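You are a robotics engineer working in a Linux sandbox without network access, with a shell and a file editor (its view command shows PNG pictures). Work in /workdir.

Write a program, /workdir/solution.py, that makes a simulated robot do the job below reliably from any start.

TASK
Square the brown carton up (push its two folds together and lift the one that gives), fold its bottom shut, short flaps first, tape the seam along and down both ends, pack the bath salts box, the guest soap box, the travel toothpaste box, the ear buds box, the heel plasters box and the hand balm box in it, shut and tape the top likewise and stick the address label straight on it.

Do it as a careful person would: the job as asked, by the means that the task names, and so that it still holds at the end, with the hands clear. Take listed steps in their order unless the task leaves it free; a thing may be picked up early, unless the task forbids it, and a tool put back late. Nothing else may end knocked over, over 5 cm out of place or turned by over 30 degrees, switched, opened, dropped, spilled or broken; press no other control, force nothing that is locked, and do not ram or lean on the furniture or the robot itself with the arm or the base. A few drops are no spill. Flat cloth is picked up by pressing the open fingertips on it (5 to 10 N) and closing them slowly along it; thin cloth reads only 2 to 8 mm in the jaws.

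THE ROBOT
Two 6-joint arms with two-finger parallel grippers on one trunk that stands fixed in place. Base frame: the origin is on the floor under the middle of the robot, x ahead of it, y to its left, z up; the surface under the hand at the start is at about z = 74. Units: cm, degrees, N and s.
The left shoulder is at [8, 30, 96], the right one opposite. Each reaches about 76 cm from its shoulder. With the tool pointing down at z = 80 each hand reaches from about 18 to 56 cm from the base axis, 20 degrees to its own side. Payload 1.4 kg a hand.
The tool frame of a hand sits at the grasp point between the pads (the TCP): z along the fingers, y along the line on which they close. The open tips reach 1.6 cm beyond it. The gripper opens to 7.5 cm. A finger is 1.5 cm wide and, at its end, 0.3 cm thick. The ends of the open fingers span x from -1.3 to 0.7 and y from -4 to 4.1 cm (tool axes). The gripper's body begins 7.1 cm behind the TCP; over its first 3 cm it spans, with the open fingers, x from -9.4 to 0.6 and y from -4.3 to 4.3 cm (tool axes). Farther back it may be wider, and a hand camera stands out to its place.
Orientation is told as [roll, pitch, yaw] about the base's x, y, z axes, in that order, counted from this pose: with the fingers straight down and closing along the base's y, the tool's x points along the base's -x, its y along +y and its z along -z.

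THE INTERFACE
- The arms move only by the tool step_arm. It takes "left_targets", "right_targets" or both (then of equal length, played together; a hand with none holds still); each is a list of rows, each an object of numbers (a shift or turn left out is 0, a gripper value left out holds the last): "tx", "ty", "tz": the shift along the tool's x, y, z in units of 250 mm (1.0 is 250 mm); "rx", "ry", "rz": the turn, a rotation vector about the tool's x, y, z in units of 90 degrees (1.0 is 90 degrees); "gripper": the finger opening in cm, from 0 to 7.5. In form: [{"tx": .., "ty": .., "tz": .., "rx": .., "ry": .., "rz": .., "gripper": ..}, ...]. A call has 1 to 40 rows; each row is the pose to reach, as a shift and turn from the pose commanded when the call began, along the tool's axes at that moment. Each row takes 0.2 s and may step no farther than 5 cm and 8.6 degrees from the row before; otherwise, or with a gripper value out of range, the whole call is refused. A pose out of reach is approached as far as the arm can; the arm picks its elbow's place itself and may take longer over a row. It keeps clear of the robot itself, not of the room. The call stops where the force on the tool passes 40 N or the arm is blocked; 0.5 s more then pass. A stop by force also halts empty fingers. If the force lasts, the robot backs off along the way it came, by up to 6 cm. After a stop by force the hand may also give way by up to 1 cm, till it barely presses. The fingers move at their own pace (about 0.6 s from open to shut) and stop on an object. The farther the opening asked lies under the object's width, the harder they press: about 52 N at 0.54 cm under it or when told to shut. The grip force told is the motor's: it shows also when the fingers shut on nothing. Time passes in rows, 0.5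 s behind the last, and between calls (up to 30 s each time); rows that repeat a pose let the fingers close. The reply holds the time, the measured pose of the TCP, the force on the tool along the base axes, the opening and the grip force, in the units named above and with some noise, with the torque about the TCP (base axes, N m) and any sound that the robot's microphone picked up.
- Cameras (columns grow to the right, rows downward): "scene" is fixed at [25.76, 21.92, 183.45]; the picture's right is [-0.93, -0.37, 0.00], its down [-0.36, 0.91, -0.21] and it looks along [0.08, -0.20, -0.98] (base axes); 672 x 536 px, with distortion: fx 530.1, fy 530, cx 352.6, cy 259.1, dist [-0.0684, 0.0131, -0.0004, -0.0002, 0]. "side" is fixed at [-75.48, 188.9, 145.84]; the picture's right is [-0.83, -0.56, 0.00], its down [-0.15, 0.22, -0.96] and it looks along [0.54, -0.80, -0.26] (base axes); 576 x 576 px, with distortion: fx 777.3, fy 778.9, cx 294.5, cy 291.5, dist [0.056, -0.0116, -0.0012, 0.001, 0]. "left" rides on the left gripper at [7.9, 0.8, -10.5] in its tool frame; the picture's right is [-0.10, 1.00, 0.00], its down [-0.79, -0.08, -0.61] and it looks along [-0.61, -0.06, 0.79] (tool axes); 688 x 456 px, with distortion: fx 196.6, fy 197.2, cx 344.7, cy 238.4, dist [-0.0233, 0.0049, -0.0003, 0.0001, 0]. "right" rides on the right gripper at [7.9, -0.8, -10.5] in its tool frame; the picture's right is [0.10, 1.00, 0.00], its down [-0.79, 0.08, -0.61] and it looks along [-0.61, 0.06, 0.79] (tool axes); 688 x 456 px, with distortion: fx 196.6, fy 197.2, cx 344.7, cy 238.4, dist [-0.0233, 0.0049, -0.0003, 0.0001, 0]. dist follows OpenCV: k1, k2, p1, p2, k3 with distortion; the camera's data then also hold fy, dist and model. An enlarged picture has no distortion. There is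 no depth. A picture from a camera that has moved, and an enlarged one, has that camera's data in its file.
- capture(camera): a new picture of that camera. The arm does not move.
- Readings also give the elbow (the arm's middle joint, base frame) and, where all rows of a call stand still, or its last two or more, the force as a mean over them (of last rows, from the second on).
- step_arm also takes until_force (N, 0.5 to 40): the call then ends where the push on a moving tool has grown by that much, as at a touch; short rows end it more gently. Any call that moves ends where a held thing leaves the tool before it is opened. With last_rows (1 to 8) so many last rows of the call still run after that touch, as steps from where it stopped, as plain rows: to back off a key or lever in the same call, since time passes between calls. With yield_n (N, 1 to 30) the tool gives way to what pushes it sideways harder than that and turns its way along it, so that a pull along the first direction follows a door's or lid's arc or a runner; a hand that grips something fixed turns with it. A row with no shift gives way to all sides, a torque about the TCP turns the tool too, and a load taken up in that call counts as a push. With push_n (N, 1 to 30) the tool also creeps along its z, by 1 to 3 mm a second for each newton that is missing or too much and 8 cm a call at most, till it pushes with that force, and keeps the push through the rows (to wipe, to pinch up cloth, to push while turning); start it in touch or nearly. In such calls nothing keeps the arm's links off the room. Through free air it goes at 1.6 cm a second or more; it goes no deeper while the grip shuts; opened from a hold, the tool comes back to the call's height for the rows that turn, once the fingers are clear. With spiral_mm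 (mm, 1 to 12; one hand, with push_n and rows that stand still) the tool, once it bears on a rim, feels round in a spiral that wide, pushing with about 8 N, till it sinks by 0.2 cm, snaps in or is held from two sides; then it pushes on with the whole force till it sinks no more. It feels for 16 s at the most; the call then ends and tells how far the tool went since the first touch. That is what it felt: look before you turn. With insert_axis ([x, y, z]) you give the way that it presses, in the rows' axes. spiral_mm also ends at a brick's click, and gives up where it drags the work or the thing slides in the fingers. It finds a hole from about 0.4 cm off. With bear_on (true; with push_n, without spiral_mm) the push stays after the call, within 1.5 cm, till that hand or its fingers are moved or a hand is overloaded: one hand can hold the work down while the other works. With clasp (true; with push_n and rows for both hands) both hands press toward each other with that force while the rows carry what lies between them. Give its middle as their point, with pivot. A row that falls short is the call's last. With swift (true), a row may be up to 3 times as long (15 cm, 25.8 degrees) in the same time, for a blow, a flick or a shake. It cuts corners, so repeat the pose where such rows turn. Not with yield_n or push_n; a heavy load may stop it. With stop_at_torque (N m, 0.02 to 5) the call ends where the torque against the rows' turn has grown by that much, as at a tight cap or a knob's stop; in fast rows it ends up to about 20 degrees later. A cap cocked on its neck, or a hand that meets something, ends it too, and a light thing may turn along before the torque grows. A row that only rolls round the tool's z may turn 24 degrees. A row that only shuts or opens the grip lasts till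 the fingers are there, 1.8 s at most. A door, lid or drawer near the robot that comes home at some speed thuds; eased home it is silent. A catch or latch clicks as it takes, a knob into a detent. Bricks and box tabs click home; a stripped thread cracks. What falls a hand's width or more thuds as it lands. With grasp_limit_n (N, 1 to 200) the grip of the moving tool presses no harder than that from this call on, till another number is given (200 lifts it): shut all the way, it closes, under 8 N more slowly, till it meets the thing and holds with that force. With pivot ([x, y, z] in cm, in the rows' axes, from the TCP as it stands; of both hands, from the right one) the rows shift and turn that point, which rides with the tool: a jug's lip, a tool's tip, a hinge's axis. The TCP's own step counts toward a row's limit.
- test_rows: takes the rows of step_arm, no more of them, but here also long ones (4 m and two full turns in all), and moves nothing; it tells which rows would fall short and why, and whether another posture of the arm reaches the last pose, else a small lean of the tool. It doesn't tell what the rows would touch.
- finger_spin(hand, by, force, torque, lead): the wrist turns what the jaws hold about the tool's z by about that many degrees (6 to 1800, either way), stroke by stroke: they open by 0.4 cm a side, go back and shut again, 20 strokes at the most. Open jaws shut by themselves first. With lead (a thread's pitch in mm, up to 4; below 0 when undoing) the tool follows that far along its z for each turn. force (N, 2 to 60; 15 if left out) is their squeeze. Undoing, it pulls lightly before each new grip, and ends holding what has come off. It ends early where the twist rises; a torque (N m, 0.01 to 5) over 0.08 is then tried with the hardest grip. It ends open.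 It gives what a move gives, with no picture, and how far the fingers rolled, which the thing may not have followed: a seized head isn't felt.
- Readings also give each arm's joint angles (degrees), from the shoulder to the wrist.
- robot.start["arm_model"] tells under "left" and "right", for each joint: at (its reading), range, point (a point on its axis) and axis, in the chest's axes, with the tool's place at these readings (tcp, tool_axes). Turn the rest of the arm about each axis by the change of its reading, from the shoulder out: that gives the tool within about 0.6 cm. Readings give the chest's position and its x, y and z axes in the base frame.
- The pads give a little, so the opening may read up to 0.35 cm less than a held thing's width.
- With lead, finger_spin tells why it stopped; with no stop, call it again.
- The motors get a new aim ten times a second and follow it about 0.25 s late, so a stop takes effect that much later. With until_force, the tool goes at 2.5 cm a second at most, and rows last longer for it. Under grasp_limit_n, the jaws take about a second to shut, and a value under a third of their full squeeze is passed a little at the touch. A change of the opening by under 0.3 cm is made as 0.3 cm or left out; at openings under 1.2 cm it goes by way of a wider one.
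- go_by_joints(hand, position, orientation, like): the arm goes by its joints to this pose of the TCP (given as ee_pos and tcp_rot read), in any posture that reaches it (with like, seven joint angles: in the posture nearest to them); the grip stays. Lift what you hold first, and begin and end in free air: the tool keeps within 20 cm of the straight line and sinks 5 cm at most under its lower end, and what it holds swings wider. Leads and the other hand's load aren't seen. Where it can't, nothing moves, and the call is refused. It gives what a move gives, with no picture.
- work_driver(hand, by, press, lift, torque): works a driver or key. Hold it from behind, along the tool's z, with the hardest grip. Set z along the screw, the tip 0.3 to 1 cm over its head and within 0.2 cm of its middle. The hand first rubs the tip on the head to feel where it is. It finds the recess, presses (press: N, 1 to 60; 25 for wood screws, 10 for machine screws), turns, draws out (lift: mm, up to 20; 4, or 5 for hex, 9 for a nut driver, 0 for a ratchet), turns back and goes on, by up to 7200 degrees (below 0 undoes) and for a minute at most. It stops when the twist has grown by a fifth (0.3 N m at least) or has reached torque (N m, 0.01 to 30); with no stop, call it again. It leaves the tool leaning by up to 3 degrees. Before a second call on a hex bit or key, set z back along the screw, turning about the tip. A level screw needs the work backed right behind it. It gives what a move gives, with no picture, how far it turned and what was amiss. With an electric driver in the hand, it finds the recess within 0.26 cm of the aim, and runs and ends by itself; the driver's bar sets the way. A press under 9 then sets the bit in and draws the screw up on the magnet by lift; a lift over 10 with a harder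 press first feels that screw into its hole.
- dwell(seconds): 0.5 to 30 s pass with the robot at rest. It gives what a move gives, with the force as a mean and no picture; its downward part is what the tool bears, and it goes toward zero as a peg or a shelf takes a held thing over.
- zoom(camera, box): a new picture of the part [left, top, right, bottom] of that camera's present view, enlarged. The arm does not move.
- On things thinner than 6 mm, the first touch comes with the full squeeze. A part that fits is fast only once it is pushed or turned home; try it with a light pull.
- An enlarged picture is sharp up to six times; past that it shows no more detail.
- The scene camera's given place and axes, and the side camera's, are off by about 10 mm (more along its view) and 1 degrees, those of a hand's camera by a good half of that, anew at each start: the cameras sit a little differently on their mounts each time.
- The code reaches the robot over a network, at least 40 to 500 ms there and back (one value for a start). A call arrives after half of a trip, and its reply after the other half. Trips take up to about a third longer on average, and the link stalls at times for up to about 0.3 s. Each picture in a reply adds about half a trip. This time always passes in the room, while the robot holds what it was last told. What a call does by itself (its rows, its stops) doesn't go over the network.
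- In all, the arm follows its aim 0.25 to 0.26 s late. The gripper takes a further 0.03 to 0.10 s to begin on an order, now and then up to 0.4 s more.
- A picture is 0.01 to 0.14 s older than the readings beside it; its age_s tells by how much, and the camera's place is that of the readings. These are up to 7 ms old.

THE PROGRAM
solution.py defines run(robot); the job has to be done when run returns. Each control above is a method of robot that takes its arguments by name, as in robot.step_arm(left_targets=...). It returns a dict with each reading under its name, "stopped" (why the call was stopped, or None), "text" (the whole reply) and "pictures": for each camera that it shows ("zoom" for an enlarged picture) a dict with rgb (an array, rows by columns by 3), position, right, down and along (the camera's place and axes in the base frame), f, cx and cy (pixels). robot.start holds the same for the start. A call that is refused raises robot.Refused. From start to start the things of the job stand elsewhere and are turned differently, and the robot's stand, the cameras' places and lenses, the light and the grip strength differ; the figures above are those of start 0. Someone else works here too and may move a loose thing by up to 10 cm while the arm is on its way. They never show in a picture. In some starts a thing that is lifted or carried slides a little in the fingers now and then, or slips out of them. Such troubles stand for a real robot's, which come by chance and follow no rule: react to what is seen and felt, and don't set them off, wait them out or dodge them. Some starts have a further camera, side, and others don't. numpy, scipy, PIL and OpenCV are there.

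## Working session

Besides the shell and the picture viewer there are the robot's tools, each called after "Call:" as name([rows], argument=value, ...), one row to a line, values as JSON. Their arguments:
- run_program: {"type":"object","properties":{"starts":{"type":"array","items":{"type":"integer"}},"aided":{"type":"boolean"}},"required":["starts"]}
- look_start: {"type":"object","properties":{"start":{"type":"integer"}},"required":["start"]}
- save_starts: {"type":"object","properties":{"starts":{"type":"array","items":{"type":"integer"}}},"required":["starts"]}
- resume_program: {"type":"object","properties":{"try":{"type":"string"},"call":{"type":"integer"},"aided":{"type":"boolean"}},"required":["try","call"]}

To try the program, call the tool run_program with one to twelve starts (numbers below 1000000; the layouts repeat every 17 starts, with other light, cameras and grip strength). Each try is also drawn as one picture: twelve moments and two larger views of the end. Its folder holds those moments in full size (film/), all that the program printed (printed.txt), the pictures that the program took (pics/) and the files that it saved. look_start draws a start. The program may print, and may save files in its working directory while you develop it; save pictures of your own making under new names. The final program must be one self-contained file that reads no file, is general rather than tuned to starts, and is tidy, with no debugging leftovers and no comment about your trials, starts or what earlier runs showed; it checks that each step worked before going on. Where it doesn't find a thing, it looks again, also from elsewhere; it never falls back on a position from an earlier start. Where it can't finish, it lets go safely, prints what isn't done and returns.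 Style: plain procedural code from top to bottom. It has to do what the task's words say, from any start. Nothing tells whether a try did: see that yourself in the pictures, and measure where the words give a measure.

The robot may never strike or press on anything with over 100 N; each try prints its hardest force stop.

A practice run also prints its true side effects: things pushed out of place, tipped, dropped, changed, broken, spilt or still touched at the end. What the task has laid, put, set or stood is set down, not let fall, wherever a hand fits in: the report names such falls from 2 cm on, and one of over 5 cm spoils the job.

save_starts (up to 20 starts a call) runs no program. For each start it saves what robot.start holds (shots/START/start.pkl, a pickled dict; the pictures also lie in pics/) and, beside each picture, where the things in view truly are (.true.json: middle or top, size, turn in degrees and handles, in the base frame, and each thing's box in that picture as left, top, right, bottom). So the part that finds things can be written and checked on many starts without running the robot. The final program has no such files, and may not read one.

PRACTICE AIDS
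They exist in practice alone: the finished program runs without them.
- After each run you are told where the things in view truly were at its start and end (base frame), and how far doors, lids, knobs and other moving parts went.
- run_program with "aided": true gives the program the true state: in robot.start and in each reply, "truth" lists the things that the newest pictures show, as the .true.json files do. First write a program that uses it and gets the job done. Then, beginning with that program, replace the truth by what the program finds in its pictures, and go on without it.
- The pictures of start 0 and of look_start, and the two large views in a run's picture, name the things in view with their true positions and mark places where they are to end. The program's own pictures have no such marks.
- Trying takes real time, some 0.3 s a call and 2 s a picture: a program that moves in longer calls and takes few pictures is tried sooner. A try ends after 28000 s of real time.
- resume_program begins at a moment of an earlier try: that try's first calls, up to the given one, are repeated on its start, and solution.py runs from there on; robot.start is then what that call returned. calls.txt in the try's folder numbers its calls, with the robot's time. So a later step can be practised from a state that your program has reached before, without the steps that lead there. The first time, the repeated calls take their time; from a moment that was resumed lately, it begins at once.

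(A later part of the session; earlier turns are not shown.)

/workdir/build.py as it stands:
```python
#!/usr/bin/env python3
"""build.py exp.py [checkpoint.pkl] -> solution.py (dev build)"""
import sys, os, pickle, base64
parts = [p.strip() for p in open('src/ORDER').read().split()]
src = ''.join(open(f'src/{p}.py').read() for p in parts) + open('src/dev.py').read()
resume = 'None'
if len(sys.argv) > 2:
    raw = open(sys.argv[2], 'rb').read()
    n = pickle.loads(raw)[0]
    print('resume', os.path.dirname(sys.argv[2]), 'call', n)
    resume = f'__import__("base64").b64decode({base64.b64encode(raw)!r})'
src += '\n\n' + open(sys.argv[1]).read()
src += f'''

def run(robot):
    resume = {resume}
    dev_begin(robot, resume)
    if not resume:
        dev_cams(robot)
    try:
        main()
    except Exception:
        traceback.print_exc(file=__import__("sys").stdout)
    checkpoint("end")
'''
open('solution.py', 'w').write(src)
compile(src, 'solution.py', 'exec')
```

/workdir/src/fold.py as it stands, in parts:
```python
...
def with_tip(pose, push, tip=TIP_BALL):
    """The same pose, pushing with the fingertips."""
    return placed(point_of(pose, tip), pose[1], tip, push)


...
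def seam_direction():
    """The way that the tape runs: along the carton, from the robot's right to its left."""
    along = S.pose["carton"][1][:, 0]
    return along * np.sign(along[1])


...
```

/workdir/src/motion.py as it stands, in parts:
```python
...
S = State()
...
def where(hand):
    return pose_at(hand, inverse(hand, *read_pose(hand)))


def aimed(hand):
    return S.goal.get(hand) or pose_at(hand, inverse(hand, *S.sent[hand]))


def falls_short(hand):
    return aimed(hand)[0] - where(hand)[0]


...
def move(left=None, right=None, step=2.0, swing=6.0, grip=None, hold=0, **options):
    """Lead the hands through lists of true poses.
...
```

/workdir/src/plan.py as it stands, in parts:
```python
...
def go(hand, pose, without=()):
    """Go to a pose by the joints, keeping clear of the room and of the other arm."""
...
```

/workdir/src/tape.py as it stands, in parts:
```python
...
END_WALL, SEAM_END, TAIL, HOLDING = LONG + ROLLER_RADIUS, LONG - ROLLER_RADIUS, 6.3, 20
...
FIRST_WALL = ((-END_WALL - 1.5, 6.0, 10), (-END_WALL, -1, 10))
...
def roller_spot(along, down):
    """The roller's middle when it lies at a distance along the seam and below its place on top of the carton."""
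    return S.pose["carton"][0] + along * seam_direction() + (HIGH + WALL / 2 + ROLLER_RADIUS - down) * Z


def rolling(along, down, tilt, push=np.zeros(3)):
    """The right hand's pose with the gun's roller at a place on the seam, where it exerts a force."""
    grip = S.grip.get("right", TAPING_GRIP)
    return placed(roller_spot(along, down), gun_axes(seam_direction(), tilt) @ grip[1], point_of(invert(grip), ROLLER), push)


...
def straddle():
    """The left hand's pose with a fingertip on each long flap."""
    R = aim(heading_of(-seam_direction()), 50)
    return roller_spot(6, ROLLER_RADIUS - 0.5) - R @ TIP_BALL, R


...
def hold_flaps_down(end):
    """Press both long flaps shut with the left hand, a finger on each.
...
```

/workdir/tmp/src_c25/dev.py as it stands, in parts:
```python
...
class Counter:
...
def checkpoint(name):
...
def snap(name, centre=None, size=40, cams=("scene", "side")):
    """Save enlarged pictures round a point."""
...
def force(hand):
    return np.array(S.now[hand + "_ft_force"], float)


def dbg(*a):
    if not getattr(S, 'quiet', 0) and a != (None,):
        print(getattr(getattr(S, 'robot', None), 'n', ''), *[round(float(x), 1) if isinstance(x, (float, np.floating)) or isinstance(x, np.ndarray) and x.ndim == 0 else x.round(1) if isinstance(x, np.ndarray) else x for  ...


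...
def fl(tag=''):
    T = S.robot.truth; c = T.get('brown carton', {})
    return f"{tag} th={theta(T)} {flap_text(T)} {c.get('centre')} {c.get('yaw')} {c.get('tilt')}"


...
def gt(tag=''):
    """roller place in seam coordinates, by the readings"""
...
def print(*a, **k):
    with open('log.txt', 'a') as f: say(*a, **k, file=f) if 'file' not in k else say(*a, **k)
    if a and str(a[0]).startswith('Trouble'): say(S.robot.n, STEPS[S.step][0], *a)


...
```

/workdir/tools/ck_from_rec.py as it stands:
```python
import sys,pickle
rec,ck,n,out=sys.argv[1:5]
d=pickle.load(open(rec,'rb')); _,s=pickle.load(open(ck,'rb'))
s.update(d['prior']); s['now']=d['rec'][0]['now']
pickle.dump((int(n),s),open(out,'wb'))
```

```bash
cd /workdir && cat src/plan.py | sed -n '/^def go(/,$p'; sed -n '/^def look_in_hand/,/^def [a-z_]*(.*):$/p' src/find.py | head -50; grep -n "^def " src/find.py | tr '\n' ' '
```

```text
def go(hand, pose, without=()):
    """Go to a pose by the joints, keeping clear of the room and of the other arm."""
    require(slack(hand, pose) > -2, "a place is out of reach")
    blocks, local = room(*without), riding(hand)
    neighbour = arm_now(other(hand))
    ends = np.array([joints_at(hand, aimed(hand)), joints_at(hand, pose)])

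    def distance(q):
        balls = body_balls(hand, pose_at(hand, q), local)
        return np.minimum(clearance(balls, blocks), apart(balls, neighbour) - 1.0)

    def clear(q):
        near_ends = at_ends + 0.15 * abs((q[:, None] - ends) * JOINT_SWEEP).sum(-1)
        return (distance(q) >= np.minimum(wanted, near_ends.min(1))) & (slack(hand, pose_at(hand, q)) > least_slack)

    at_ends, least_slack = distance(ends) - 0.3, min(-3, slack(hand, pose_at(hand, ends[0])) - 1)
    for wanted in (2.0, 1.3, 0.7, 0.1):
        corners = [ends[0]] + route(*ends, clear)
        if corners[1:]:
            break
    require(corners[1:], "the arm finds no free way")
    path = [pose_at(hand, q) for a, b in zip(corners, corners[1:]) for q in np.linspace(a, b, 2 + int(abs(b - a).max() / 4))[1:]]
    move(**{hand: path[:-1] + [pose]}, step=4.0, swing=7.5)
    if hand in S.unsure or norm(falls_short(hand)) > 0.55:
        reset_aim(hand)


def park(*hands):
    for hand in hands:
        go(hand, PARK[hand])


def posture(hand, q):
    """A hand's pose at joint angles that are told for the left arm."""
    return forward(hand, q * np.where(np.isin(range(6), (0, 4, 5)), SIDE[hand], 1))


def stand_by(*hands):
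    """Wait beside the work, with the hand's camera on it."""
    for hand in hands:
        go(hand, posture(hand, WATCH))


def lift(by, *hands, step=2.0):
    move(**{hand: [shifted(aimed(hand)[:2], by)] for hand in hands}, step=step)


def backed_off(pose, by=4.5):
    return pose[0] - by * pose[1][..., 2], pose[1]


def way_out(hand, pose, local, blocks, way, far_enough):
    """Poses that take a hand out of a tight place, each where it has most room."""
    rng, path = np.random.default_rng(0), [pose[:2]]
    shifts, spins = np.cross(rng.normal(0, 0.45, (300, 3)), way), rng.normal(0, 0.055, (300, 3))
    while not far_enough(path[-1]) and len(path) < 30:
        options = path[-1][0] + 1.2 * way + shifts, from_rotvec(spins) @ path[-1][1]
        margins = margin(hand, options, local, blocks, arm_now(other(hand)))
        path.append(pick(options, np.argmax(np.minimum(margins, 2.5) - 0.1 * norm(shifts) - norm(spins))))
    return path


def draw_back(hand):
    """Take a hand away from whatever it may touch."""
    start, local, blocks = where(hand), riding(hand), room()

    def free(pose):
        return norm(pose[0] - start[0]) > 3 and clearance(moved(local, pose), blocks) > 2.5

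    paths = [way_out(hand, start, local, blocks, unit(up * Z - start[1][:, 2]), free)[:14] for up in (0.1, 1.0, 10.0)]
    best = max(paths, key=lambda path: sum(min(margin(hand, pose, local, blocks), 2.0) - 2.2 for pose in path))
    move(**{hand: list(itertools.takewhile(lambda pose: slack(hand, pose) > -3, best))}, step=1.2)


def first_good(options, judge, enough=1.5):
    """The first option whose margin is enough, or else the one with the best."""
    judged = []
    for option in options:
        judged.append((judge(option), option))
        if judged[-1][0] >= enough:
            break
    dbg('first_good', len(judged), max(one[0] for one in judged))
    return max(judged, key=lambda one: one[0])[1]
def look_in_hand(hand, sway=4.0):
    """Measure how a thing sits in the hand: nearly as it was taken, turned by about so many degrees, or slid far in the fingers."""
    def outline(pose):
        S.pose[name] = pose
        return outline_score(views, [name])

    def fitted(pose):
        S.pose[name] = pose
        return snap_to_edges(views, [name], {name: np.repeat((0.6, sway), 3)})[name], quality_of(views, name), S.pose[name]

    name, before = S.held[hand], S.grip[hand]
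    require(gap(hand) > 1.2, f"the {name} has slipped out")
    expected = S.pose[name] = compose(where(hand), invert(before))
    views = views_of(name)
    x, z, angle = grid(np.linspace(-3, 3, 5), (-1, 0, 1.5, 3), range(-90, 91, 10))
    slid = zip(*compose(compose(where(hand), (TIP + vec(x, 0, z) - turn(Y, angle) @ TIP, turn(Y, angle))), invert(before)))
    near, far = fitted(expected), max(map(fitted, sorted(slid, key=outline)[-6:]), key=lambda one: one[0] + one[1] / 2)
    fit, _, pose = far if far[1] > near[1] + 0.35 else near
    dbg('in hand fit', 100 * np.array([*near[:2], *far[:2]]))
    if fit > 0.5:
        S.grip[hand] = compose(invert(pose), where(hand))
        S.carried[hand] = moved(moved(S.carried[hand], before), invert(S.grip[hand]))
    del S.pose[name]
    S.blocks.pop(name, None)
5:def thing(colours, parts, height, width=5.0, round=(), solid=None, anchor=np.zeros(3)): 10:def box_thing(size, colours): 36:def note(name, pose): 43:def forget(name): 50:def surroundings(name, by=3.0): 55:def without_others(view, name): 61:def colour_votes(views, places, colours): 71:def patches(views, name): 80:def quality_of(views, name): 85:def rough_poses(name, views, axes, places): 97:def find(name, views, axes=turn(Z, np.arange(0, 180, 30.0)), places=None): 121:def flat_axes(heading): 136:def find_all(views): 149:def found(): 153:def match_arm(hand, views): 164:def calibrate(scene_views, hand_views): 189:def survey(): 210:def views_of(name): 215:def viewpoint(hand, points, normal): 228:def handle_votes(views): 234:def handle_found(views): 248:def search(name): 263:def note_box(name, size, pose): 269:def fits_on_some_face(name, views): 283:def still_there(name): 293:def relocate(name): 303:def stayed(name): 314:def seen_from(hand, name): 328:def swing_flap(views, flap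): 342:def fit_carton(flaps): 353:def find_carton(views, state): 367:def track(*flaps): 387:def take_up(hand, name, grip, balls): 392:def empty_hand(hand): 398:def let_go(hand, pose, opening): 404:def look_in_hand(hand, sway=4.0): 
```

```bash
cd /workdir && cp -r src tmp/src_c26 && sed -n '/^def gt(/,/^def /p;/^def held_text/,/^def /p;/^def run_steps/,$p' src/dev.py; python3 tools/ck_from_rec.py runs/139_start167/rec_0422_track.pkl runs/139_start167/ck_08.pkl 422 tmp/ck167_422.pkl
cat > exp/p1.py <<'E'
def tell(tag):
    d = seam_direction()
    dbg(gt(tag), 'L', (where('left')[0] - straddle()[0]) @ np.array([d, np.cross(Z, d), Z]).T, 'FL', force('left') @ np.array([d, np.cross(Z, d), Z]).T, 'FR', force('right') @ np.array([d, np.cross(Z, d), Z]).T, 'short', falls_short('right') @ d)

def main():
    end = 'bottom'
    hold_flaps_down(end)
    go("right", rolling(*FIRST_WALL[0]))
    checkpoint('wall')
    holding = aimed("left")
    tell('start')
    for S.push, against in ((7, 1), (9, 4)):
        ahead, backing = S.push * seam_direction(), with_tip(holding, -HOLDING * Z - against * seam_direction())
        move([holding], [rolling(-END_WALL - 0.8, 5.0, 10), rolling(-END_WALL - 0.6, 7.0, 10)], step=0.6)
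        tell('off')
        move([holding], [rolling(-END_WALL, 6.6, 10)], step=0.6)
        tell('touch')
        snap(f'touch{S.push}', roller_spot(-END_WALL, 4), 22, cams=('scene', 'side', 'right'))
        for down in (5.4, 3.9):
            move([backing], [rolling(-END_WALL, down, 10, ahead)], step=0.6)
            tell('press')
        snap(f'press{S.push}', roller_spot(-END_WALL, 4), 22, cams=('scene', 'side', 'right'))
E
python3 build.py exp/p1.py tmp/ck167_422.pkl
```

```text
def gt(tag=''):
    """roller place in seam coordinates, by the readings"""
    t = seam_direction(); o = roller_spot(0, 0); B = np.array([t, np.cross(Z, t), Z])
    G = compose(where('right'), invert(S.grip['right']))
    beta = np.degrees(np.arctan2(-G[1][:, 0] @ t, -G[1][2, 0]))
    c = S.robot.truth.get('brown carton', {})
    return f"{tag} roller {(B @ (point_of(G, ROLLER) - o)).round(1)} b={beta:.0f} C {c.get('centre')} {c.get('yaw')}"


def held_text(drift):
def held_text(drift):
    if 'carton' in S.pose: snap(f'{S.robot.n:04d}', S.pose['carton'][0], 30, ('scene', 'left'))
    across = outward(faces_for_hands(LONG_FACES)["left"]); y = where('left')[1][:, 1]
    return f"HELD {fl()} drift {drift:.1f} z {falls_short('left')[2]:.1f} roll {7.8 * y[2] * np.sign(y @ across):.2f}"


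def contents(only=None):
def run_steps(until=None):
    """dev: the steps one after the other, with a checkpoint after each"""
    if 'step' not in S.__dict__:
        begin_seeing(); S.step = 0
    while S.step < (until or len(STEPS)):
        what, step, *args = STEPS[S.step]
        t = time.process_time()
        if not attempt(step, *args):
            say('GAVE UP', what); return
        if S.step == 0: print(errors()); REC.clear()
        S.step += 1
        print(f'DONE {what} cpu {time.process_time() - t:.0f}', end=' '); checkpoint(f'{S.step:02d}')
    snap('9999', S.pose['carton'][0], 34, ('scene',))
    say('ALL DONE')


say = print


def print(*a, **k):
    with open('log.txt', 'a') as f: say(*a, **k, file=f) if 'file' not in k else say(*a, **k)
    if a and str(a[0]).startswith('Trouble'): say(S.robot.n, STEPS[S.step][0], *a)


def inspect_ends(tag=''):
    c, t = S.pose['carton'][0], seam_direction()
    snap(tag + '0', c, 34, ('scene',))
    for hand, sign in (('right', -1), ('left', 1)):
        wall = c + sign * LONG * t
        pose = viewpoint(hand, wall + vec(*grid((0,), (0,), (-4, 4))), sign * t)
        go(hand, pose); close_up(tag + hand, hand, wall, 18); stand_by(hand)
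resume tmp call 422
```

Call:
resume_program(try="139_start167", call=422, aided=true)

```text
start 167: the program ran to its end; ended at 961 s after 28 calls; force stops 0; side effects: parcel back bottom is still touched; parcel front bottom is still touched; parcel gun is still touched; picture: runs/140_start167/film.png
truly, at the start (base frame, cm): brown carton middle [47.3, 5.4, 74.2], turned -97.0 degrees; bath salts box middle [37.7, 39.7, 76.0], turned -99.0 degrees; brown carton inside top [42.8, 5.9, 81.8], turned -97.0 degrees; guest soap box middle [46.0, 24.3, 75.5], turned -84.0 degrees; travel toothpaste box middle [71.0, 6.9, 75.4], turned -80.0 degrees; ear buds box middle [68.3, -11.0, 75.9], turned -83.0 degrees; heel plasters box middle [52.8, 37.1, 75.2], turned -124.0 degrees; hand balm box middle [39.4, -26.5, 76.0], turned -43.0 degrees; address label middle [71.3, 28.5, 81.5], turned -103.0 degrees; brown carton left bottom flap middle [39.3, 9.9, 74.8], turned to 0.0 degrees (shut 90.0, open 0.0); brown carton back bottom flap middle [36.6, -8.4, 75.1], turned to 0.0 degrees (shut 90.0, open 0.0); brown carton right bottom flap middle [36.6, -11.9, 74.4], turned to -0.0 degrees (shut 90.0, open 0.0); brown carton front bottom flap middle [38.4, 6.5, 74.2], turned to 0.0 degrees (shut 90.0, open 0.0); brown carton left wall middle [47.7, 8.9, 74.8], turned to 2.0 degrees (shut 90.0, open 0.0); brown carton back wall middle [45.5, -9.5, 75.1], turned to 178.0 degrees (shut 90.0, open 0.0); brown carton left top flap middle [56.1, 7.9, 74.8], turned to 0.0 degrees (shut 90.0, open 0.0)
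truly, at the end (base frame, cm): brown carton middle [43.4, -12.7, 86.6], turned -24.0 degrees; bath salts box middle [37.7, 39.7, 76.0], turned -99.0 degrees; brown carton inside top [46.6, -5.8, 91.1], turned -24.0 degrees; guest soap box middle [40.1, 28.2, 75.5], turned 177.0 degrees; travel toothpaste box middle [72.2, 13.5, 75.4], turned -44.0 degrees; ear buds box middle [59.2, -39.6, 75.9], turned 170.0 degrees; heel plasters box middle [52.8, 37.1, 75.2], turned -124.0 degrees; hand balm box middle [35.9, -39.2, 76.0], turned -19.0 degrees; address label middle [71.3, 28.5, 81.5], turned -103.0 degrees; brown carton front bottom flap middle [45.0, -9.3, 91.7], turned to 90.3 degrees (shut 90.0, open 0.0); brown carton back bottom flap middle [48.3, -2.3, 91.7], turned to 90.3 degrees (shut 90.0, open 0.0); brown carton left bottom flap middle [39.9, -2.7, 91.1], turned to 92.6 degrees (shut 90.0, open 0.0); red tape gun middle [61.9, -12.3, 101.0], turned 11.0 degrees; brown carton right bottom flap middle [53.3, -8.8, 91.3], turned to 90.1 degrees (shut 90.0, open 0.0); brown carton back wall middle [49.9, 1.2, 86.6], turned to 90.4 degrees (shut 90.0, open 0.0); brown carton left wall middle [36.5, -1.1, 86.6], turned to 89.6 degrees (shut 90.0, open 0.0)
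truly, parts that move: brown carton left bottom flap turns from 90 (shut) to 0 (open) degrees: 0 at the start, 0 to 152.5 on the way, 92.6 at the end; brown carton back bottom flap turns from 90 (shut) to 0 (open) degrees: 0 at the start, -11.5 to 90.3 on the way, 90.3 at the end; brown carton right bottom flap turns from 90 (shut) to 0 (open) degrees: -0 at the start, -0 to 148.4 on the way, 90.1 at the end; brown carton front bottom flap turns from 90 (shut) to 0 (open) degrees: 0 at the start, -0.7 to 90.4 on the way, 90.3 at the end; brown carton left wall turns from 90 (shut) to 0 (open) degrees: 2 at the start, 2 to 135 on the way, 89.6 at the end; brown carton back wall turns from 90 (shut) to 0 (open) degrees: 178 at the start, 45 to 178 on the way, 90.4 at the end; brown carton left top flap turns from 90 (shut) to 0 (open) degrees: 0 at the start, 0 to 2.9 on the way, 1 at the end; brown carton back top flap turns from 90 (shut) to 0 (open) degrees: 0 at the start, -0.4 to 3.7 on the way, 3.1 at the end
```

```bash
cd /workdir && cat runs/140_start167/log.txt | cut -c1-220; python3 - <<'E'
from PIL import Image
import numpy as np
ims=[Image.open(f'/workdir/runs/140_start167/s_{n}.png') for n in ('touch7','press7','press9')]
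w=max(i.width for i in ims)
M=Image.new('RGB',(w,480*3))
for k,i in enumerate(ims): M.paste(i,(0,480*k))
M.save('/workdir/tmp/m.png'); print(M.size)
E
```

```text
429 HELD  th=87.4 bb=90 fb=90 lb=93 rb=90 [46.0, -14.4, 86.6] -27.0 90 drift -0.5 z 0.5 roll 0.05
== checkpoint wall at call 430 t=942.3
430 start roller [-13.6   0.1  -6.1] b=9 C [46.0, -14.4, 86.6] -27.0 L [ 0.2  0.6 -0.5] FL [-0.   0.3 20.8] FR [-3.7 -2.2 -0.6] short -0.1
431 off roller [-12.7   0.3  -7.9] b=8 C [46.0, -14.4, 86.6] -27.0 L [ 0.2  0.6 -0.5] FL [-0.7 -0.4 20.5] FR [-8.5 -4.3 -2.7] short 0.1
432 touch roller [-12.4   0.3  -7.4] b=9 C [46.0, -14.4, 86.6] -27.0 L [ 0.2  0.6 -0.5] FL [-0.7 -0.  20.4] FR [-4.3 -1.8 -3.9] short 0.3
436 press roller [-11.6   0.3  -6.4] b=8 C [46.1, -14.4, 86.6] -27.0 L [-0.4  0.7 -0.4] FL [ 1.2 -1.5 18.3] FR [-6.   0.2 -6.4] short -0.2
  [call 437 heard: rip]
437 press roller [-11.5   0.4  -4.9] b=8 C [46.1, -14.4, 86.6] -27.0 L [-0.4  0.6 -0.4] FL [ 0.7 -1.1 17.9] FR [-13.8  -3.9  -3.1] short -0.2
441 off roller [-13.1   0.3  -7. ] b=10 C [46.1, -14.4, 86.6] -27.0 L [-0.2  0.7 -0.5] FL [ 1.  -1.1 19. ] FR [ 4.4  2.6 -3.6] short 0.1
  [call 442 heard: snap]
442 touch roller [-12.7   0.1  -7.1] b=9 C [46.1, -14.4, 86.6] -27.0 L [-0.2  0.7 -0.5] FL [ 1.8 -0.3 19.6] FR [-8.9 -5.2 -4.4] short 0.4
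446 press roller [-7.9  0.1 -7.1] b=2 C [43.4, -12.7, 86.6] -24.0 L [-1.1  0.2 -0.2] FL [ 1.   0.2 15.1] FR [-6.7 -0.  -5.6] short -1.9
447 press roller [-7.8  0.1 -5.5] b=2 C [43.4, -12.7, 86.6] -24.0 L [-1.1  0.2 -0.2] FL [ 1.4  0.4 16. ] FR [-7.3 -1.3 -6.3] short -2.0
== checkpoint end at call 450 t=960.9
(1803, 1440)
```

View /workdir/tmp/m.png

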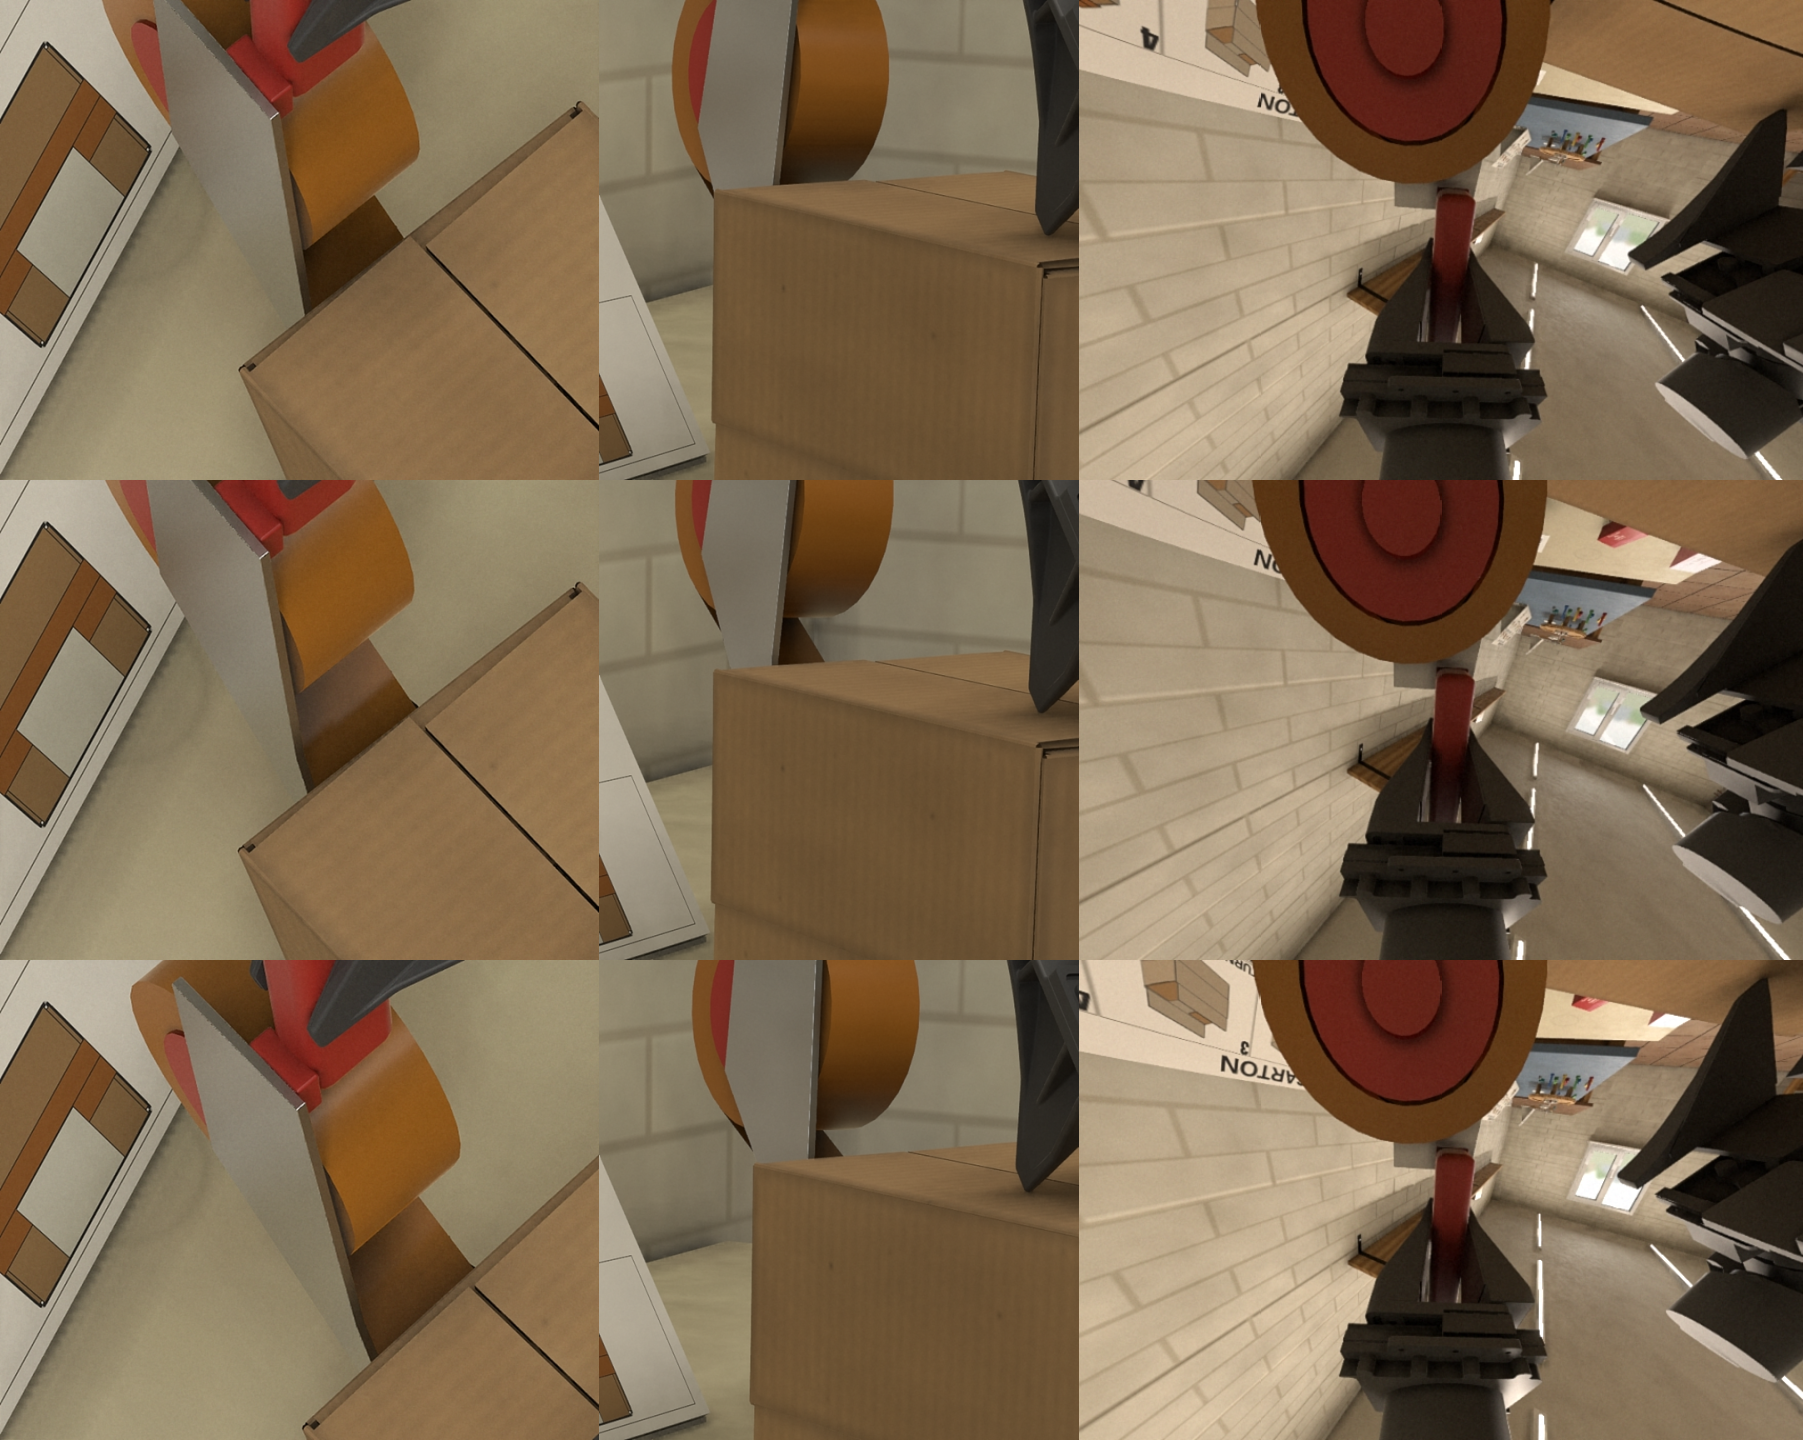

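```bash
cd /workdir && cat > exp/p1.py <<'E'
def main():
    end = 'bottom'
    hold_flaps_down(end)
    go("right", rolling(*FIRST_WALL[0]))
    holding = aimed("left")
    d = seam_direction()
    for S.push in (3, 4, 5, 6, 7, 8, 9):
        ahead = S.push * seam_direction()
        move(right=[rolling(-END_WALL - 0.8, 5.0, 10), rolling(-END_WALL - 0.6, 7.0, 10)], step=0.6)
        move(right=[rolling(-END_WALL, 6.6, 10)], step=0.6)
        for down in (5.4, 4.9, 4.4, 3.9, 3.4, 2.8, 2.2):
            move(right=[rolling(-END_WALL, down, 10, ahead)], step=0.6)
            dbg(S.push, down, gt(), S.sounds, force('left')[2])
        move(right=[rolling(-END_WALL, 2.2, 10), rolling(-END_WALL - 1.5, 2.2, 10)], step=0.6)
        dbg('off', S.sounds)
E
python3 build.py exp/p1.py tmp/ck167_422.pkl; python3 - <<'E'
import glob,re,os,collections
C=collections.Counter()
for d in sorted(glob.glob('/workdir/runs/1[3]*_start*')):
    f=d+'/log.txt'
    if not os.path.exists(f): continue
    T=open(f).read()
    heard={int(a):b for a,b in re.findall(r'call (\d+) heard: (.*)\]',T)}
    for m in re.finditer(r'(\d+) press roller \[(.*?)\] b=(-?\d+)',T):
        n=int(m[1]); C[tuple(heard.get(n+k,'-').replace('rip','r').replace('snap','S').replace(', ','') for k in range(6))]+=1
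for k,v in C.most_common(): print(v,k)
E
```

```text
resume tmp call 422
18 ('r', 'r', '-', '-', 'rr', 'rr')
11 ('rSr', 'r', '-', '-', 'rr', 'rr')
11 ('rSr', '-', '-', '-', 'rr', 'rr')
10 ('r', 'r', '-', '-', 'r', 'rrr')
5 ('rSr', 'r', '-', 'r', 'r', 'rr')
3 ('r', '-', '-', '-', 'rr', 'rr')
3 ('-', '-', '-', '-', '-', '-')
2 ('r', 'r', '-', '-', '-', '-')
2 ('r', '-', '-', '-', 'r', 'rrr')
1 ('-', '-', 'r', 'r', '-', '-')
1 ('r', 'r', '-', '-', 'r', '-')
1 ('rSr', '-', '-', '-', '-', 'S')
1 ('r', 'r', '-', 'r', '-', 'rr')
1 ('r', 'r', '-', 'r', 'r', 'rr')
1 ('rr', '-', '-', '-', 'rr', 'rr')
1 ('rSr', 'r', '-', '-', 'r', 'rr')
1 ('rSr', 'r', '-', '-', 'r', 'rrr')
1 ('r', 'rr', '-', '-', 'r', 'rrr')
1 ('rrSr', '-', '-', '-', 'rr', 'rr')
1 ('r', 'r', '-', '-', 'r', 'rr')
1 ('rSr', 'r', '-', '-', '-', 'Srr')
1 ('-', '-', '-', '-', 'r', 'Sr')
1 ('-', '-', 'r', 'Sr', 'S', '-')
1 ('r', 'Sr', 'S', '-', '-', '-')
1 ('rSr', 'r', '-', '-', 'r', '-')
```

Call:
resume_program(try="139_start167", call=422, aided=true)

```text
start 167: the program ran to its end; ended at 1040 s after 78 calls; force stops 0; side effects: parcel back bottom is still touched; parcel front bottom is still touched; parcel gun is still touched; picture: runs/141_start167/film.png
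truly, at the start (base frame, cm): brown carton middle [47.3, 5.4, 74.2], turned -97.0 degrees; bath salts box middle [37.7, 39.7, 76.0], turned -99.0 degrees; brown carton inside top [42.8, 5.9, 81.8], turned -97.0 degrees; guest soap box middle [46.0, 24.3, 75.5], turned -84.0 degrees; travel toothpaste box middle [71.0, 6.9, 75.4], turned -80.0 degrees; ear buds box middle [68.3, -11.0, 75.9], turned -83.0 degrees; heel plasters box middle [52.8, 37.1, 75.2], turned -124.0 degrees; hand balm box middle [39.4, -26.5, 76.0], turned -43.0 degrees; address label middle [71.3, 28.5, 81.5], turned -103.0 degrees; brown carton left bottom flap middle [39.3, 9.9, 74.8], turned to 0.0 degrees (shut 90.0, open 0.0); brown carton back bottom flap middle [36.6, -8.4, 75.1], turned to 0.0 degrees (shut 90.0, open 0.0); brown carton right bottom flap middle [36.6, -11.9, 74.4], turned to -0.0 degrees (shut 90.0, open 0.0); brown carton front bottom flap middle [38.4, 6.5, 74.2], turned to 0.0 degrees (shut 90.0, open 0.0); brown carton left wall middle [47.7, 8.9, 74.8], turned to 2.0 degrees (shut 90.0, open 0.0); brown carton back wall middle [45.5, -9.5, 75.1], turned to 178.0 degrees (shut 90.0, open 0.0); brown carton left top flap middle [56.1, 7.9, 74.8], turned to 0.0 degrees (shut 90.0, open 0.0)
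truly, at the end (base frame, cm): brown carton middle [45.3, -13.4, 86.6], turned -23.0 degrees; bath salts box middle [37.7, 39.7, 76.0], turned -99.0 degrees; brown carton inside top [48.3, -6.4, 91.1], turned -23.0 degrees; guest soap box middle [40.1, 28.2, 75.5], turned 177.0 degrees; travel toothpaste box middle [72.2, 13.5, 75.4], turned -44.0 degrees; ear buds box middle [59.2, -39.6, 75.9], turned 170.0 degrees; heel plasters box middle [52.8, 37.1, 75.2], turned -124.0 degrees; hand balm box middle [35.9, -39.2, 76.0], turned -19.0 degrees; address label middle [71.3, 28.5, 81.5], turned -103.0 degrees; brown carton left bottom flap middle [41.8, -3.7, 91.1], turned to 92.6 degrees (shut 90.0, open 0.0); brown carton front bottom flap middle [46.8, -9.9, 91.7], turned to 90.3 degrees (shut 90.0, open 0.0); brown carton back bottom flap middle [50.4, -3.1, 91.7], turned to 90.3 degrees (shut 90.0, open 0.0); brown carton left wall middle [38.3, -2.0, 86.6], turned to 87.5 degrees (shut 90.0, open 0.0); red tape gun middle [64.9, -14.1, 104.9], turned -4.0 degrees; brown carton back wall middle [51.9, 0.4, 86.6], turned to 92.5 degrees (shut 90.0, open 0.0); brown carton right bottom flap middle [55.4, -9.3, 91.3], turned to 90.1 degrees (shut 90.0, open 0.0)
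truly, parts that move: brown carton left bottom flap turns from 90 (shut) to 0 (open) degrees: 0 at the start, 0 to 92.7 on the way, 92.6 at the end; brown carton back bottom flap turns from 90 (shut) to 0 (open) degrees: 0 at the start, 0 to 90.3 on the way, 90.3 at the end; brown carton right bottom flap turns from 90 (shut) to 0 (open) degrees: -0 at the start, -0 to 90.1 on the way, 90.1 at the end; brown carton front bottom flap turns from 90 (shut) to 0 (open) degrees: 0 at the start, 0 to 90.3 on the way, 90.3 at the end; brown carton left wall turns from 90 (shut) to 0 (open) degrees: 2 at the start, 2 to 87.6 on the way, 87.5 at the end; brown carton back wall turns from 90 (shut) to 0 (open) degrees: 178 at the start, 92.4 to 178 on the way, 92.5 at the end; brown carton left top flap turns from 90 (shut) to 0 (open) degrees: 0 at the start, 0 to 0 on the way, 0 at the end
```

```bash
cd /workdir && grep -v heard runs/141_start167/log.txt | cut -c1-160
```

```text
429 HELD  th=87.4 bb=90 fb=90 lb=93 rb=90 [46.0, -14.4, 86.6] -27.0 90 drift -0.5 z 0.4 roll 0.05
433 3 5.4  roller [-12.1   0.2  -6. ] b=8 C [46.0, -14.4, 86.6] -27.0 [] 21.3
434 3 4.9  roller [-12.1   0.2  -5.7] b=8 C [46.0, -14.4, 86.6] -27.0 [] 21.2
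435 3 4.4  roller [-12.1   0.2  -5.3] b=8 C [46.0, -14.4, 86.6] -27.0 [] 20.4
436 3 3.9  roller [-12.1   0.2  -4.7] b=8 C [46.0, -14.4, 86.6] -27.0 [] 19.8
437 3 3.4  roller [-12.1   0.2  -4.2] b=8 C [46.0, -14.4, 86.6] -27.0 [] 20.0
438 3 2.8  roller [-12.1   0.2  -3.9] b=8 C [46.0, -14.4, 86.6] -27.0 [] 19.8
439 3 2.2  roller [-12.1   0.3  -3.3] b=8 C [46.0, -14.4, 86.6] -27.0 [] 19.5
440 off []
443 4 5.4  roller [-12.    0.2  -6.2] b=9 C [46.0, -14.4, 86.6] -27.0 [] 19.2
444 4 4.9  roller [-12.    0.2  -5.9] b=8 C [46.0, -14.4, 86.6] -27.0 [] 19.2
445 4 4.4  roller [-11.9   0.2  -5.4] b=8 C [46.0, -14.4, 86.6] -27.0 [] 18.4
446 4 3.9  roller [-12.    0.3  -4.8] b=8 C [46.0, -14.4, 86.6] -27.0 [] 18.4
447 4 3.4  roller [-11.9   0.3  -4.2] b=8 C [46.0, -14.4, 86.6] -27.0 [] 19.6
448 4 2.8  roller [-11.9   0.3  -3.4] b=8 C [46.0, -14.4, 86.6] -27.0 [] 20.0
449 4 2.2  roller [-11.9   0.3  -2.9] b=8 C [46.0, -14.4, 86.6] -27.0 [] 19.9
450 off []
453 5 5.4  roller [-11.8   0.1  -6.1] b=8 C [46.1, -14.4, 86.6] -27.0 [] 19.4
454 5 4.9  roller [-11.8   0.1  -5.7] b=8 C [46.1, -14.4, 86.6] -27.0 [] 18.2
455 5 4.4  roller [-11.8   0.1  -5.1] b=8 C [46.1, -14.4, 86.6] -27.0 [] 18.9
456 5 3.9  roller [-11.8   0.1  -4.8] b=8 C [46.1, -14.4, 86.6] -27.0 [] 18.9
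457 5 3.4  roller [-11.8   0.1  -4.2] b=8 C [46.1, -14.4, 86.6] -27.0 [] 18.7
458 5 2.8  roller [-11.8   0.1  -3.6] b=8 C [46.1, -14.4, 86.6] -27.0 [] 19.0
459 5 2.2  roller [-11.8   0.1  -2.9] b=8 C [46.1, -14.4, 86.6] -27.0 [] 19.3
460 off []
463 6 5.4  roller [-11.7   0.2  -6.1] b=8 C [46.1, -14.4, 86.6] -27.0 [] 19.7
464 6 4.9  roller [-11.7   0.2  -5.8] b=8 C [46.1, -14.4, 86.6] -27.0 [] 19.4
465 6 4.4  roller [-11.7   0.2  -5.4] b=8 C [46.1, -14.4, 86.6] -27.0 [] 19.1
466 6 3.9  roller [-11.7   0.2  -4.9] b=8 C [46.1, -14.4, 86.6] -27.0 [] 19.8
467 6 3.4  roller [-11.7   0.2  -4.3] b=8 C [46.1, -14.4, 86.6] -27.0 [] 19.9
468 6 2.8  roller [-11.7   0.2  -3.9] b=8 C [46.1, -14.4, 86.6] -27.0 [] 19.9
469 6 2.2  roller [-11.7   0.2  -3.2] b=8 C [46.1, -14.4, 86.6] -27.0 [] 19.2
470 off []
473 7 5.4  roller [-11.6   0.1  -6.4] b=8 C [46.1, -14.4, 86.6] -27.0 [] 19.7
474 7 4.9  roller [-11.5   0.2  -6.1] b=8 C [46.1, -14.4, 86.6] -27.0 [] 18.7
475 7 4.4  roller [-11.5   0.2  -5.4] b=8 C [46.1, -14.4, 86.6] -27.0 [] 19.2
476 7 3.9  roller [-11.5   0.2  -4.9] b=8 C [46.1, -14.4, 86.6] -27.0 [] 19.5
477 7 3.4  roller [-11.6   0.2  -4.5] b=8 C [46.1, -14.4, 86.6] -27.0 [] 19.2
478 7 2.8  roller [-11.5   0.2  -3.7] b=8 C [46.1, -14.4, 86.6] -27.0 [] 18.6
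479 7 2.2  roller [-11.5   0.2  -3.2] b=8 C [46.1, -14.4, 86.6] -27.0 [] 19.8
480 off []
483 8 5.4  roller [-11.4   0.1  -6.6] b=8 C [46.1, -14.3, 86.6] -27.0 [] 19.0
484 8 4.9  roller [-11.3   0.2  -6.4] b=7 C [46.1, -14.3, 86.6] -26.0 [] 18.6
485 8 4.4  roller [-11.2   0.2  -5.7] b=7 C [46.1, -14.2, 86.6] -26.0 [] 18.6
486 8 3.9  roller [-11.1   0.3  -5. ] b=7 C [46.1, -14.1, 86.6] -26.0 ['rip'] 19.5
487 8 3.4  roller [-11.1   0.3  -4.5] b=7 C [46.1, -14.1, 86.6] -25.0 [] 19.8
488 8 2.8  roller [-11.1   0.3  -4. ] b=7 C [46.2, -14.1, 86.6] -25.0 ['rip'] 18.9
489 8 2.2  roller [-11.1   0.3  -3.4] b=7 C [46.2, -14.1, 86.6] -25.0 [] 18.7
490 off []
493 9 5.4  roller [-10.9   0.2  -6.6] b=7 C [46.2, -14.0, 86.6] -25.0 [] 19.2
494 9 4.9  roller [-10.8   0.2  -6.5] b=7 C [46.2, -14.0, 86.6] -25.0 [] 19.3
495 9 4.4  roller [-9.6  0.5 -6.2] b=5 C [45.3, -13.4, 86.6] -23.0 [] 19.6
496 9 3.9  roller [-9.6  0.5 -5.5] b=5 C [45.3, -13.4, 86.6] -23.0 ['rip'] 19.4
497 9 3.4  roller [-9.6  0.4 -4.9] b=5 C [45.3, -13.4, 86.6] -23.0 [] 19.5
498 9 2.8  roller [-9.6  0.4 -4.2] b=5 C [45.3, -13.4, 86.6] -23.0 ['rip'] 19.8
499 9 2.2  roller [-9.6  0.4 -3.5] b=5 C [45.3, -13.4, 86.6] -23.0 [] 19.1
500 off []
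== checkpoint end at call 500 t=1040.5
```

```bash
cd /workdir && grep -n "S.seen\b" src/*.py | cut -c1-170; sed -n '/^def suppose/,/^def [a-z_]*(/p;/^def supposing/,/^def [a-z_]*(/p;/^def note_carton/,/^def [a-z_]*(/p' src/*.py; cat > exp/p1.py <<'E'
def main():
    end = 'bottom'
    hold_flaps_down(end)
    go("right", rolling(*FIRST_WALL[0]))
    holding = aimed("left")
    d = seam_direction()
    for S.push, hold in ((7.5, 23), (8.5, 23), (8.5, 26), (9.5, 26), (10.5, 26), (11.5, 26)):
        ahead = S.push * seam_direction()
        move([with_tip(holding, -hold * Z)], [rolling(-END_WALL - 0.8, 5.0, 10), rolling(-END_WALL - 0.6, 7.0, 10)], step=0.6)
        move(right=[rolling(-END_WALL, 6.6, 10), *(rolling(-END_WALL, down, 10, ahead) for down in (5.4, 3.9))], step=0.6)
        dbg(S.push, hold, gt(), S.sounds, force('left'), where('left')[0] - straddle()[0], fl())
        move(right=[rolling(-END_WALL, 2.2, 10, ahead)], step=0.6)
        dbg(S.push, hold, gt(), S.sounds, force('left'))
        move(right=[rolling(-END_WALL, 2.2, 10), rolling(-END_WALL - 1.5, 2.2, 10)], step=0.6)
E
python3 build.py exp/p1.py tmp/ck167_422.pkl
```

```text
src/find.py:207:    S.near_edge, S.seen = min(corners_of(name)[:, 0].min() for name in THINGS), carton_state()
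src/find.py:377:            fits += [fit_carton(flaps) for state in (expected, S.seen) if find_carton(views, state)]
src/find.py:383:    S.seen = state
src/job.py:111:    if S.seen:
src/motion.py:29:    S.shear, S.sounds, S.home, S.seen, S.on_the_way = 2.0, [], None, None, None
src/tape.py:283:        suppose(S.seen)
def note_carton(pose, shear=None):
    S.pose["carton"], S.shear = pose[:2], shear or S.shear
    for name, blocks in carton_parts(S.flaps, S.shear).items():
        S.blocks[name] = blocks_at(pose, blocks)


def carton_state():
def suppose(state):
    pose, shear, S.flaps = state
    note_carton(pose, shear)


def supposing(pose, judge, flaps={}, shear=90.0):
def supposing(pose, judge, flaps={}, shear=90.0):
    """What a function gives if the carton stands at this pose, with some flaps at other angles."""
    before = carton_state()
    suppose((pose, shear, {**S.flaps, **flaps}))
    try:
        return judge()
    finally:
        suppose(before)


def on_table(pose, blocks):
resume tmp call 422
```

Call:
resume_program(try="139_start167", call=422, aided=true)

```text
start 167: the program ran to its end; ended at 1015 s after 32 calls; force stops 0; side effects: parcel back bottom is still touched; parcel front bottom is still touched; parcel gun is still touched; picture: runs/142_start167/film.png
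truly, at the start (base frame, cm): brown carton middle [47.3, 5.4, 74.2], turned -97.0 degrees; bath salts box middle [37.7, 39.7, 76.0], turned -99.0 degrees; brown carton inside top [42.8, 5.9, 81.8], turned -97.0 degrees; guest soap box middle [46.0, 24.3, 75.5], turned -84.0 degrees; travel toothpaste box middle [71.0, 6.9, 75.4], turned -80.0 degrees; ear buds box middle [68.3, -11.0, 75.9], turned -83.0 degrees; heel plasters box middle [52.8, 37.1, 75.2], turned -124.0 degrees; hand balm box middle [39.4, -26.5, 76.0], turned -43.0 degrees; address label middle [71.3, 28.5, 81.5], turned -103.0 degrees; brown carton left bottom flap middle [39.3, 9.9, 74.8], turned to 0.0 degrees (shut 90.0, open 0.0); brown carton back bottom flap middle [36.6, -8.4, 75.1], turned to 0.0 degrees (shut 90.0, open 0.0); brown carton right bottom flap middle [36.6, -11.9, 74.4], turned to -0.0 degrees (shut 90.0, open 0.0); brown carton front bottom flap middle [38.4, 6.5, 74.2], turned to 0.0 degrees (shut 90.0, open 0.0); brown carton left wall middle [47.7, 8.9, 74.8], turned to 2.0 degrees (shut 90.0, open 0.0); brown carton back wall middle [45.5, -9.5, 75.1], turned to 178.0 degrees (shut 90.0, open 0.0); brown carton left top flap middle [56.1, 7.9, 74.8], turned to 0.0 degrees (shut 90.0, open 0.0)
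truly, at the end (base frame, cm): brown carton middle [45.4, -13.2, 86.6], turned -23.0 degrees; bath salts box middle [37.7, 39.7, 76.0], turned -99.0 degrees; brown carton inside top [48.5, -6.2, 91.1], turned -23.0 degrees; guest soap box middle [40.1, 28.2, 75.5], turned 177.0 degrees; travel toothpaste box middle [72.2, 13.5, 75.4], turned -44.0 degrees; ear buds box middle [59.2, -39.6, 75.9], turned 170.0 degrees; heel plasters box middle [52.8, 37.1, 75.2], turned -124.0 degrees; hand balm box middle [35.9, -39.2, 76.0], turned -19.0 degrees; address label middle [71.3, 28.5, 81.5], turned -103.0 degrees; brown carton left bottom flap middle [41.9, -3.5, 91.1], turned to 92.6 degrees (shut 90.0, open 0.0); brown carton front bottom flap middle [46.9, -9.7, 91.7], turned to 90.3 degrees (shut 90.0, open 0.0); brown carton back bottom flap middle [50.6, -2.9, 91.7], turned to 90.3 degrees (shut 90.0, open 0.0); brown carton left wall middle [38.5, -1.8, 86.6], turned to 87.4 degrees (shut 90.0, open 0.0); red tape gun middle [65.0, -14.2, 104.7], turned -4.0 degrees; brown carton back wall middle [52.1, 0.6, 86.6], turned to 92.6 degrees (shut 90.0, open 0.0); brown carton right bottom flap middle [55.6, -9.1, 91.3], turned to 90.1 degrees (shut 90.0, open 0.0)
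truly, parts that move: brown carton left bottom flap turns from 90 (shut) to 0 (open) degrees: 0 at the start, 0 to 92.7 on the way, 92.6 at the end; brown carton back bottom flap turns from 90 (shut) to 0 (open) degrees: 0 at the start, 0 to 90.3 on the way, 90.3 at the end; brown carton right bottom flap turns from 90 (shut) to 0 (open) degrees: -0 at the start, -0 to 90.1 on the way, 90.1 at the end; brown carton front bottom flap turns from 90 (shut) to 0 (open) degrees: 0 at the start, 0 to 90.3 on the way, 90.3 at the end; brown carton left wall turns from 90 (shut) to 0 (open) degrees: 2 at the start, 2 to 87.4 on the way, 87.4 at the end; brown carton back wall turns from 90 (shut) to 0 (open) degrees: 178 at the start, 92.6 to 178 on the way, 92.6 at the end; brown carton left top flap turns from 90 (shut) to 0 (open) degrees: 0 at the start, 0 to 0 on the way, 0 at the end
```

```bash
cd /workdir && cat runs/142_start167/log.txt | grep -v heard | cut -c1-200
```

```text
429 HELD  th=87.4 bb=90 fb=90 lb=93 rb=90 [46.1, -14.4, 86.6] -27.0 90 drift -0.6 z 0.5 roll 0.06
432 7.5 23  roller [-11.4   0.4  -5.2] b=7 C [46.1, -14.4, 86.6] -27.0 ['rip'] [-0.2  0.5 21.8] [-0.5 -0.4 -1. ]  th=87.4 bb=90 fb=90 lb=93 rb=90 [46.1, -14.4, 86.6] -27.0 90
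433 7.5 23  roller [-11.4   0.4  -3.2] b=7 C [46.1, -14.4, 86.6] -27.0 ['rip'] [ 0.5  0.7 22. ]
436 8.5 23  roller [-10.9   0.2  -5.2] b=6 C [46.2, -14.0, 86.6] -25.0 ['rip'] [-0.3  0.2 21.9] [-0.5 -0.4 -1. ]  th=87.4 bb=90 fb=90 lb=93 rb=90 [46.2, -14.0, 86.6] -25.0 90
437 8.5 23  roller [-10.8   0.3  -3.3] b=7 C [46.2, -14.0, 86.6] -25.0 ['rip'] [ 0.1  0.4 21.3]
440 8.5 26  roller [-10.9   0.2  -5.3] b=7 C [46.2, -14.0, 86.6] -25.0 ['rip'] [-1.7  1.  23.7] [-0.4 -0.5 -1.1]  th=87.4 bb=90 fb=90 lb=93 rb=90 [46.2, -14.0, 86.6] -25.0 90
441 8.5 26  roller [-10.9   0.3  -3.2] b=7 C [46.2, -14.0, 86.6] -25.0 ['rip'] [-0.4  1.2 24.5]
444 9.5 26  roller [-10.6   0.4  -5.3] b=6 C [46.2, -13.9, 86.6] -25.0 ['rip'] [-0.9  1.2 24. ] [-0.4 -0.5 -1.1]  th=87.4 bb=90 fb=90 lb=93 rb=90 [46.2, -13.9, 86.6] -25.0 90
445 9.5 26  roller [-10.7   0.4  -3.6] b=6 C [46.2, -13.9, 86.6] -25.0 ['rip'] [-1.6  1.5 24.6]
448 10.5 26  roller [-10.3   0.4  -5.2] b=6 C [46.2, -13.9, 86.6] -25.0 ['rip'] [-1.4  2.1 23.3] [-0.4 -0.5 -1.1]  th=87.4 bb=90 fb=90 lb=93 rb=90 [46.2, -13.9, 86.6] -25.0 90
449 10.5 26  roller [-10.3   0.4  -3.6] b=6 C [46.2, -13.9, 86.6] -24.0 ['rip'] [-1.   1.4 24.6]
452 11.5 26  roller [-9.1  0.3 -5.6] b=3 C [45.4, -13.3, 86.6] -24.0 [] [-0.7  0.7 24.6] [-0.4 -0.5 -1.1]  th=87.4 bb=90 fb=90 lb=93 rb=90 [45.4, -13.3, 86.6] -24.0 90
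453 11.5 26  roller [-9.   0.3 -3.7] b=3 C [45.4, -13.2, 86.6] -23.0 ['rip'] [-0.4 -0.3 24.3]
== checkpoint end at call 454 t=1014.9
```

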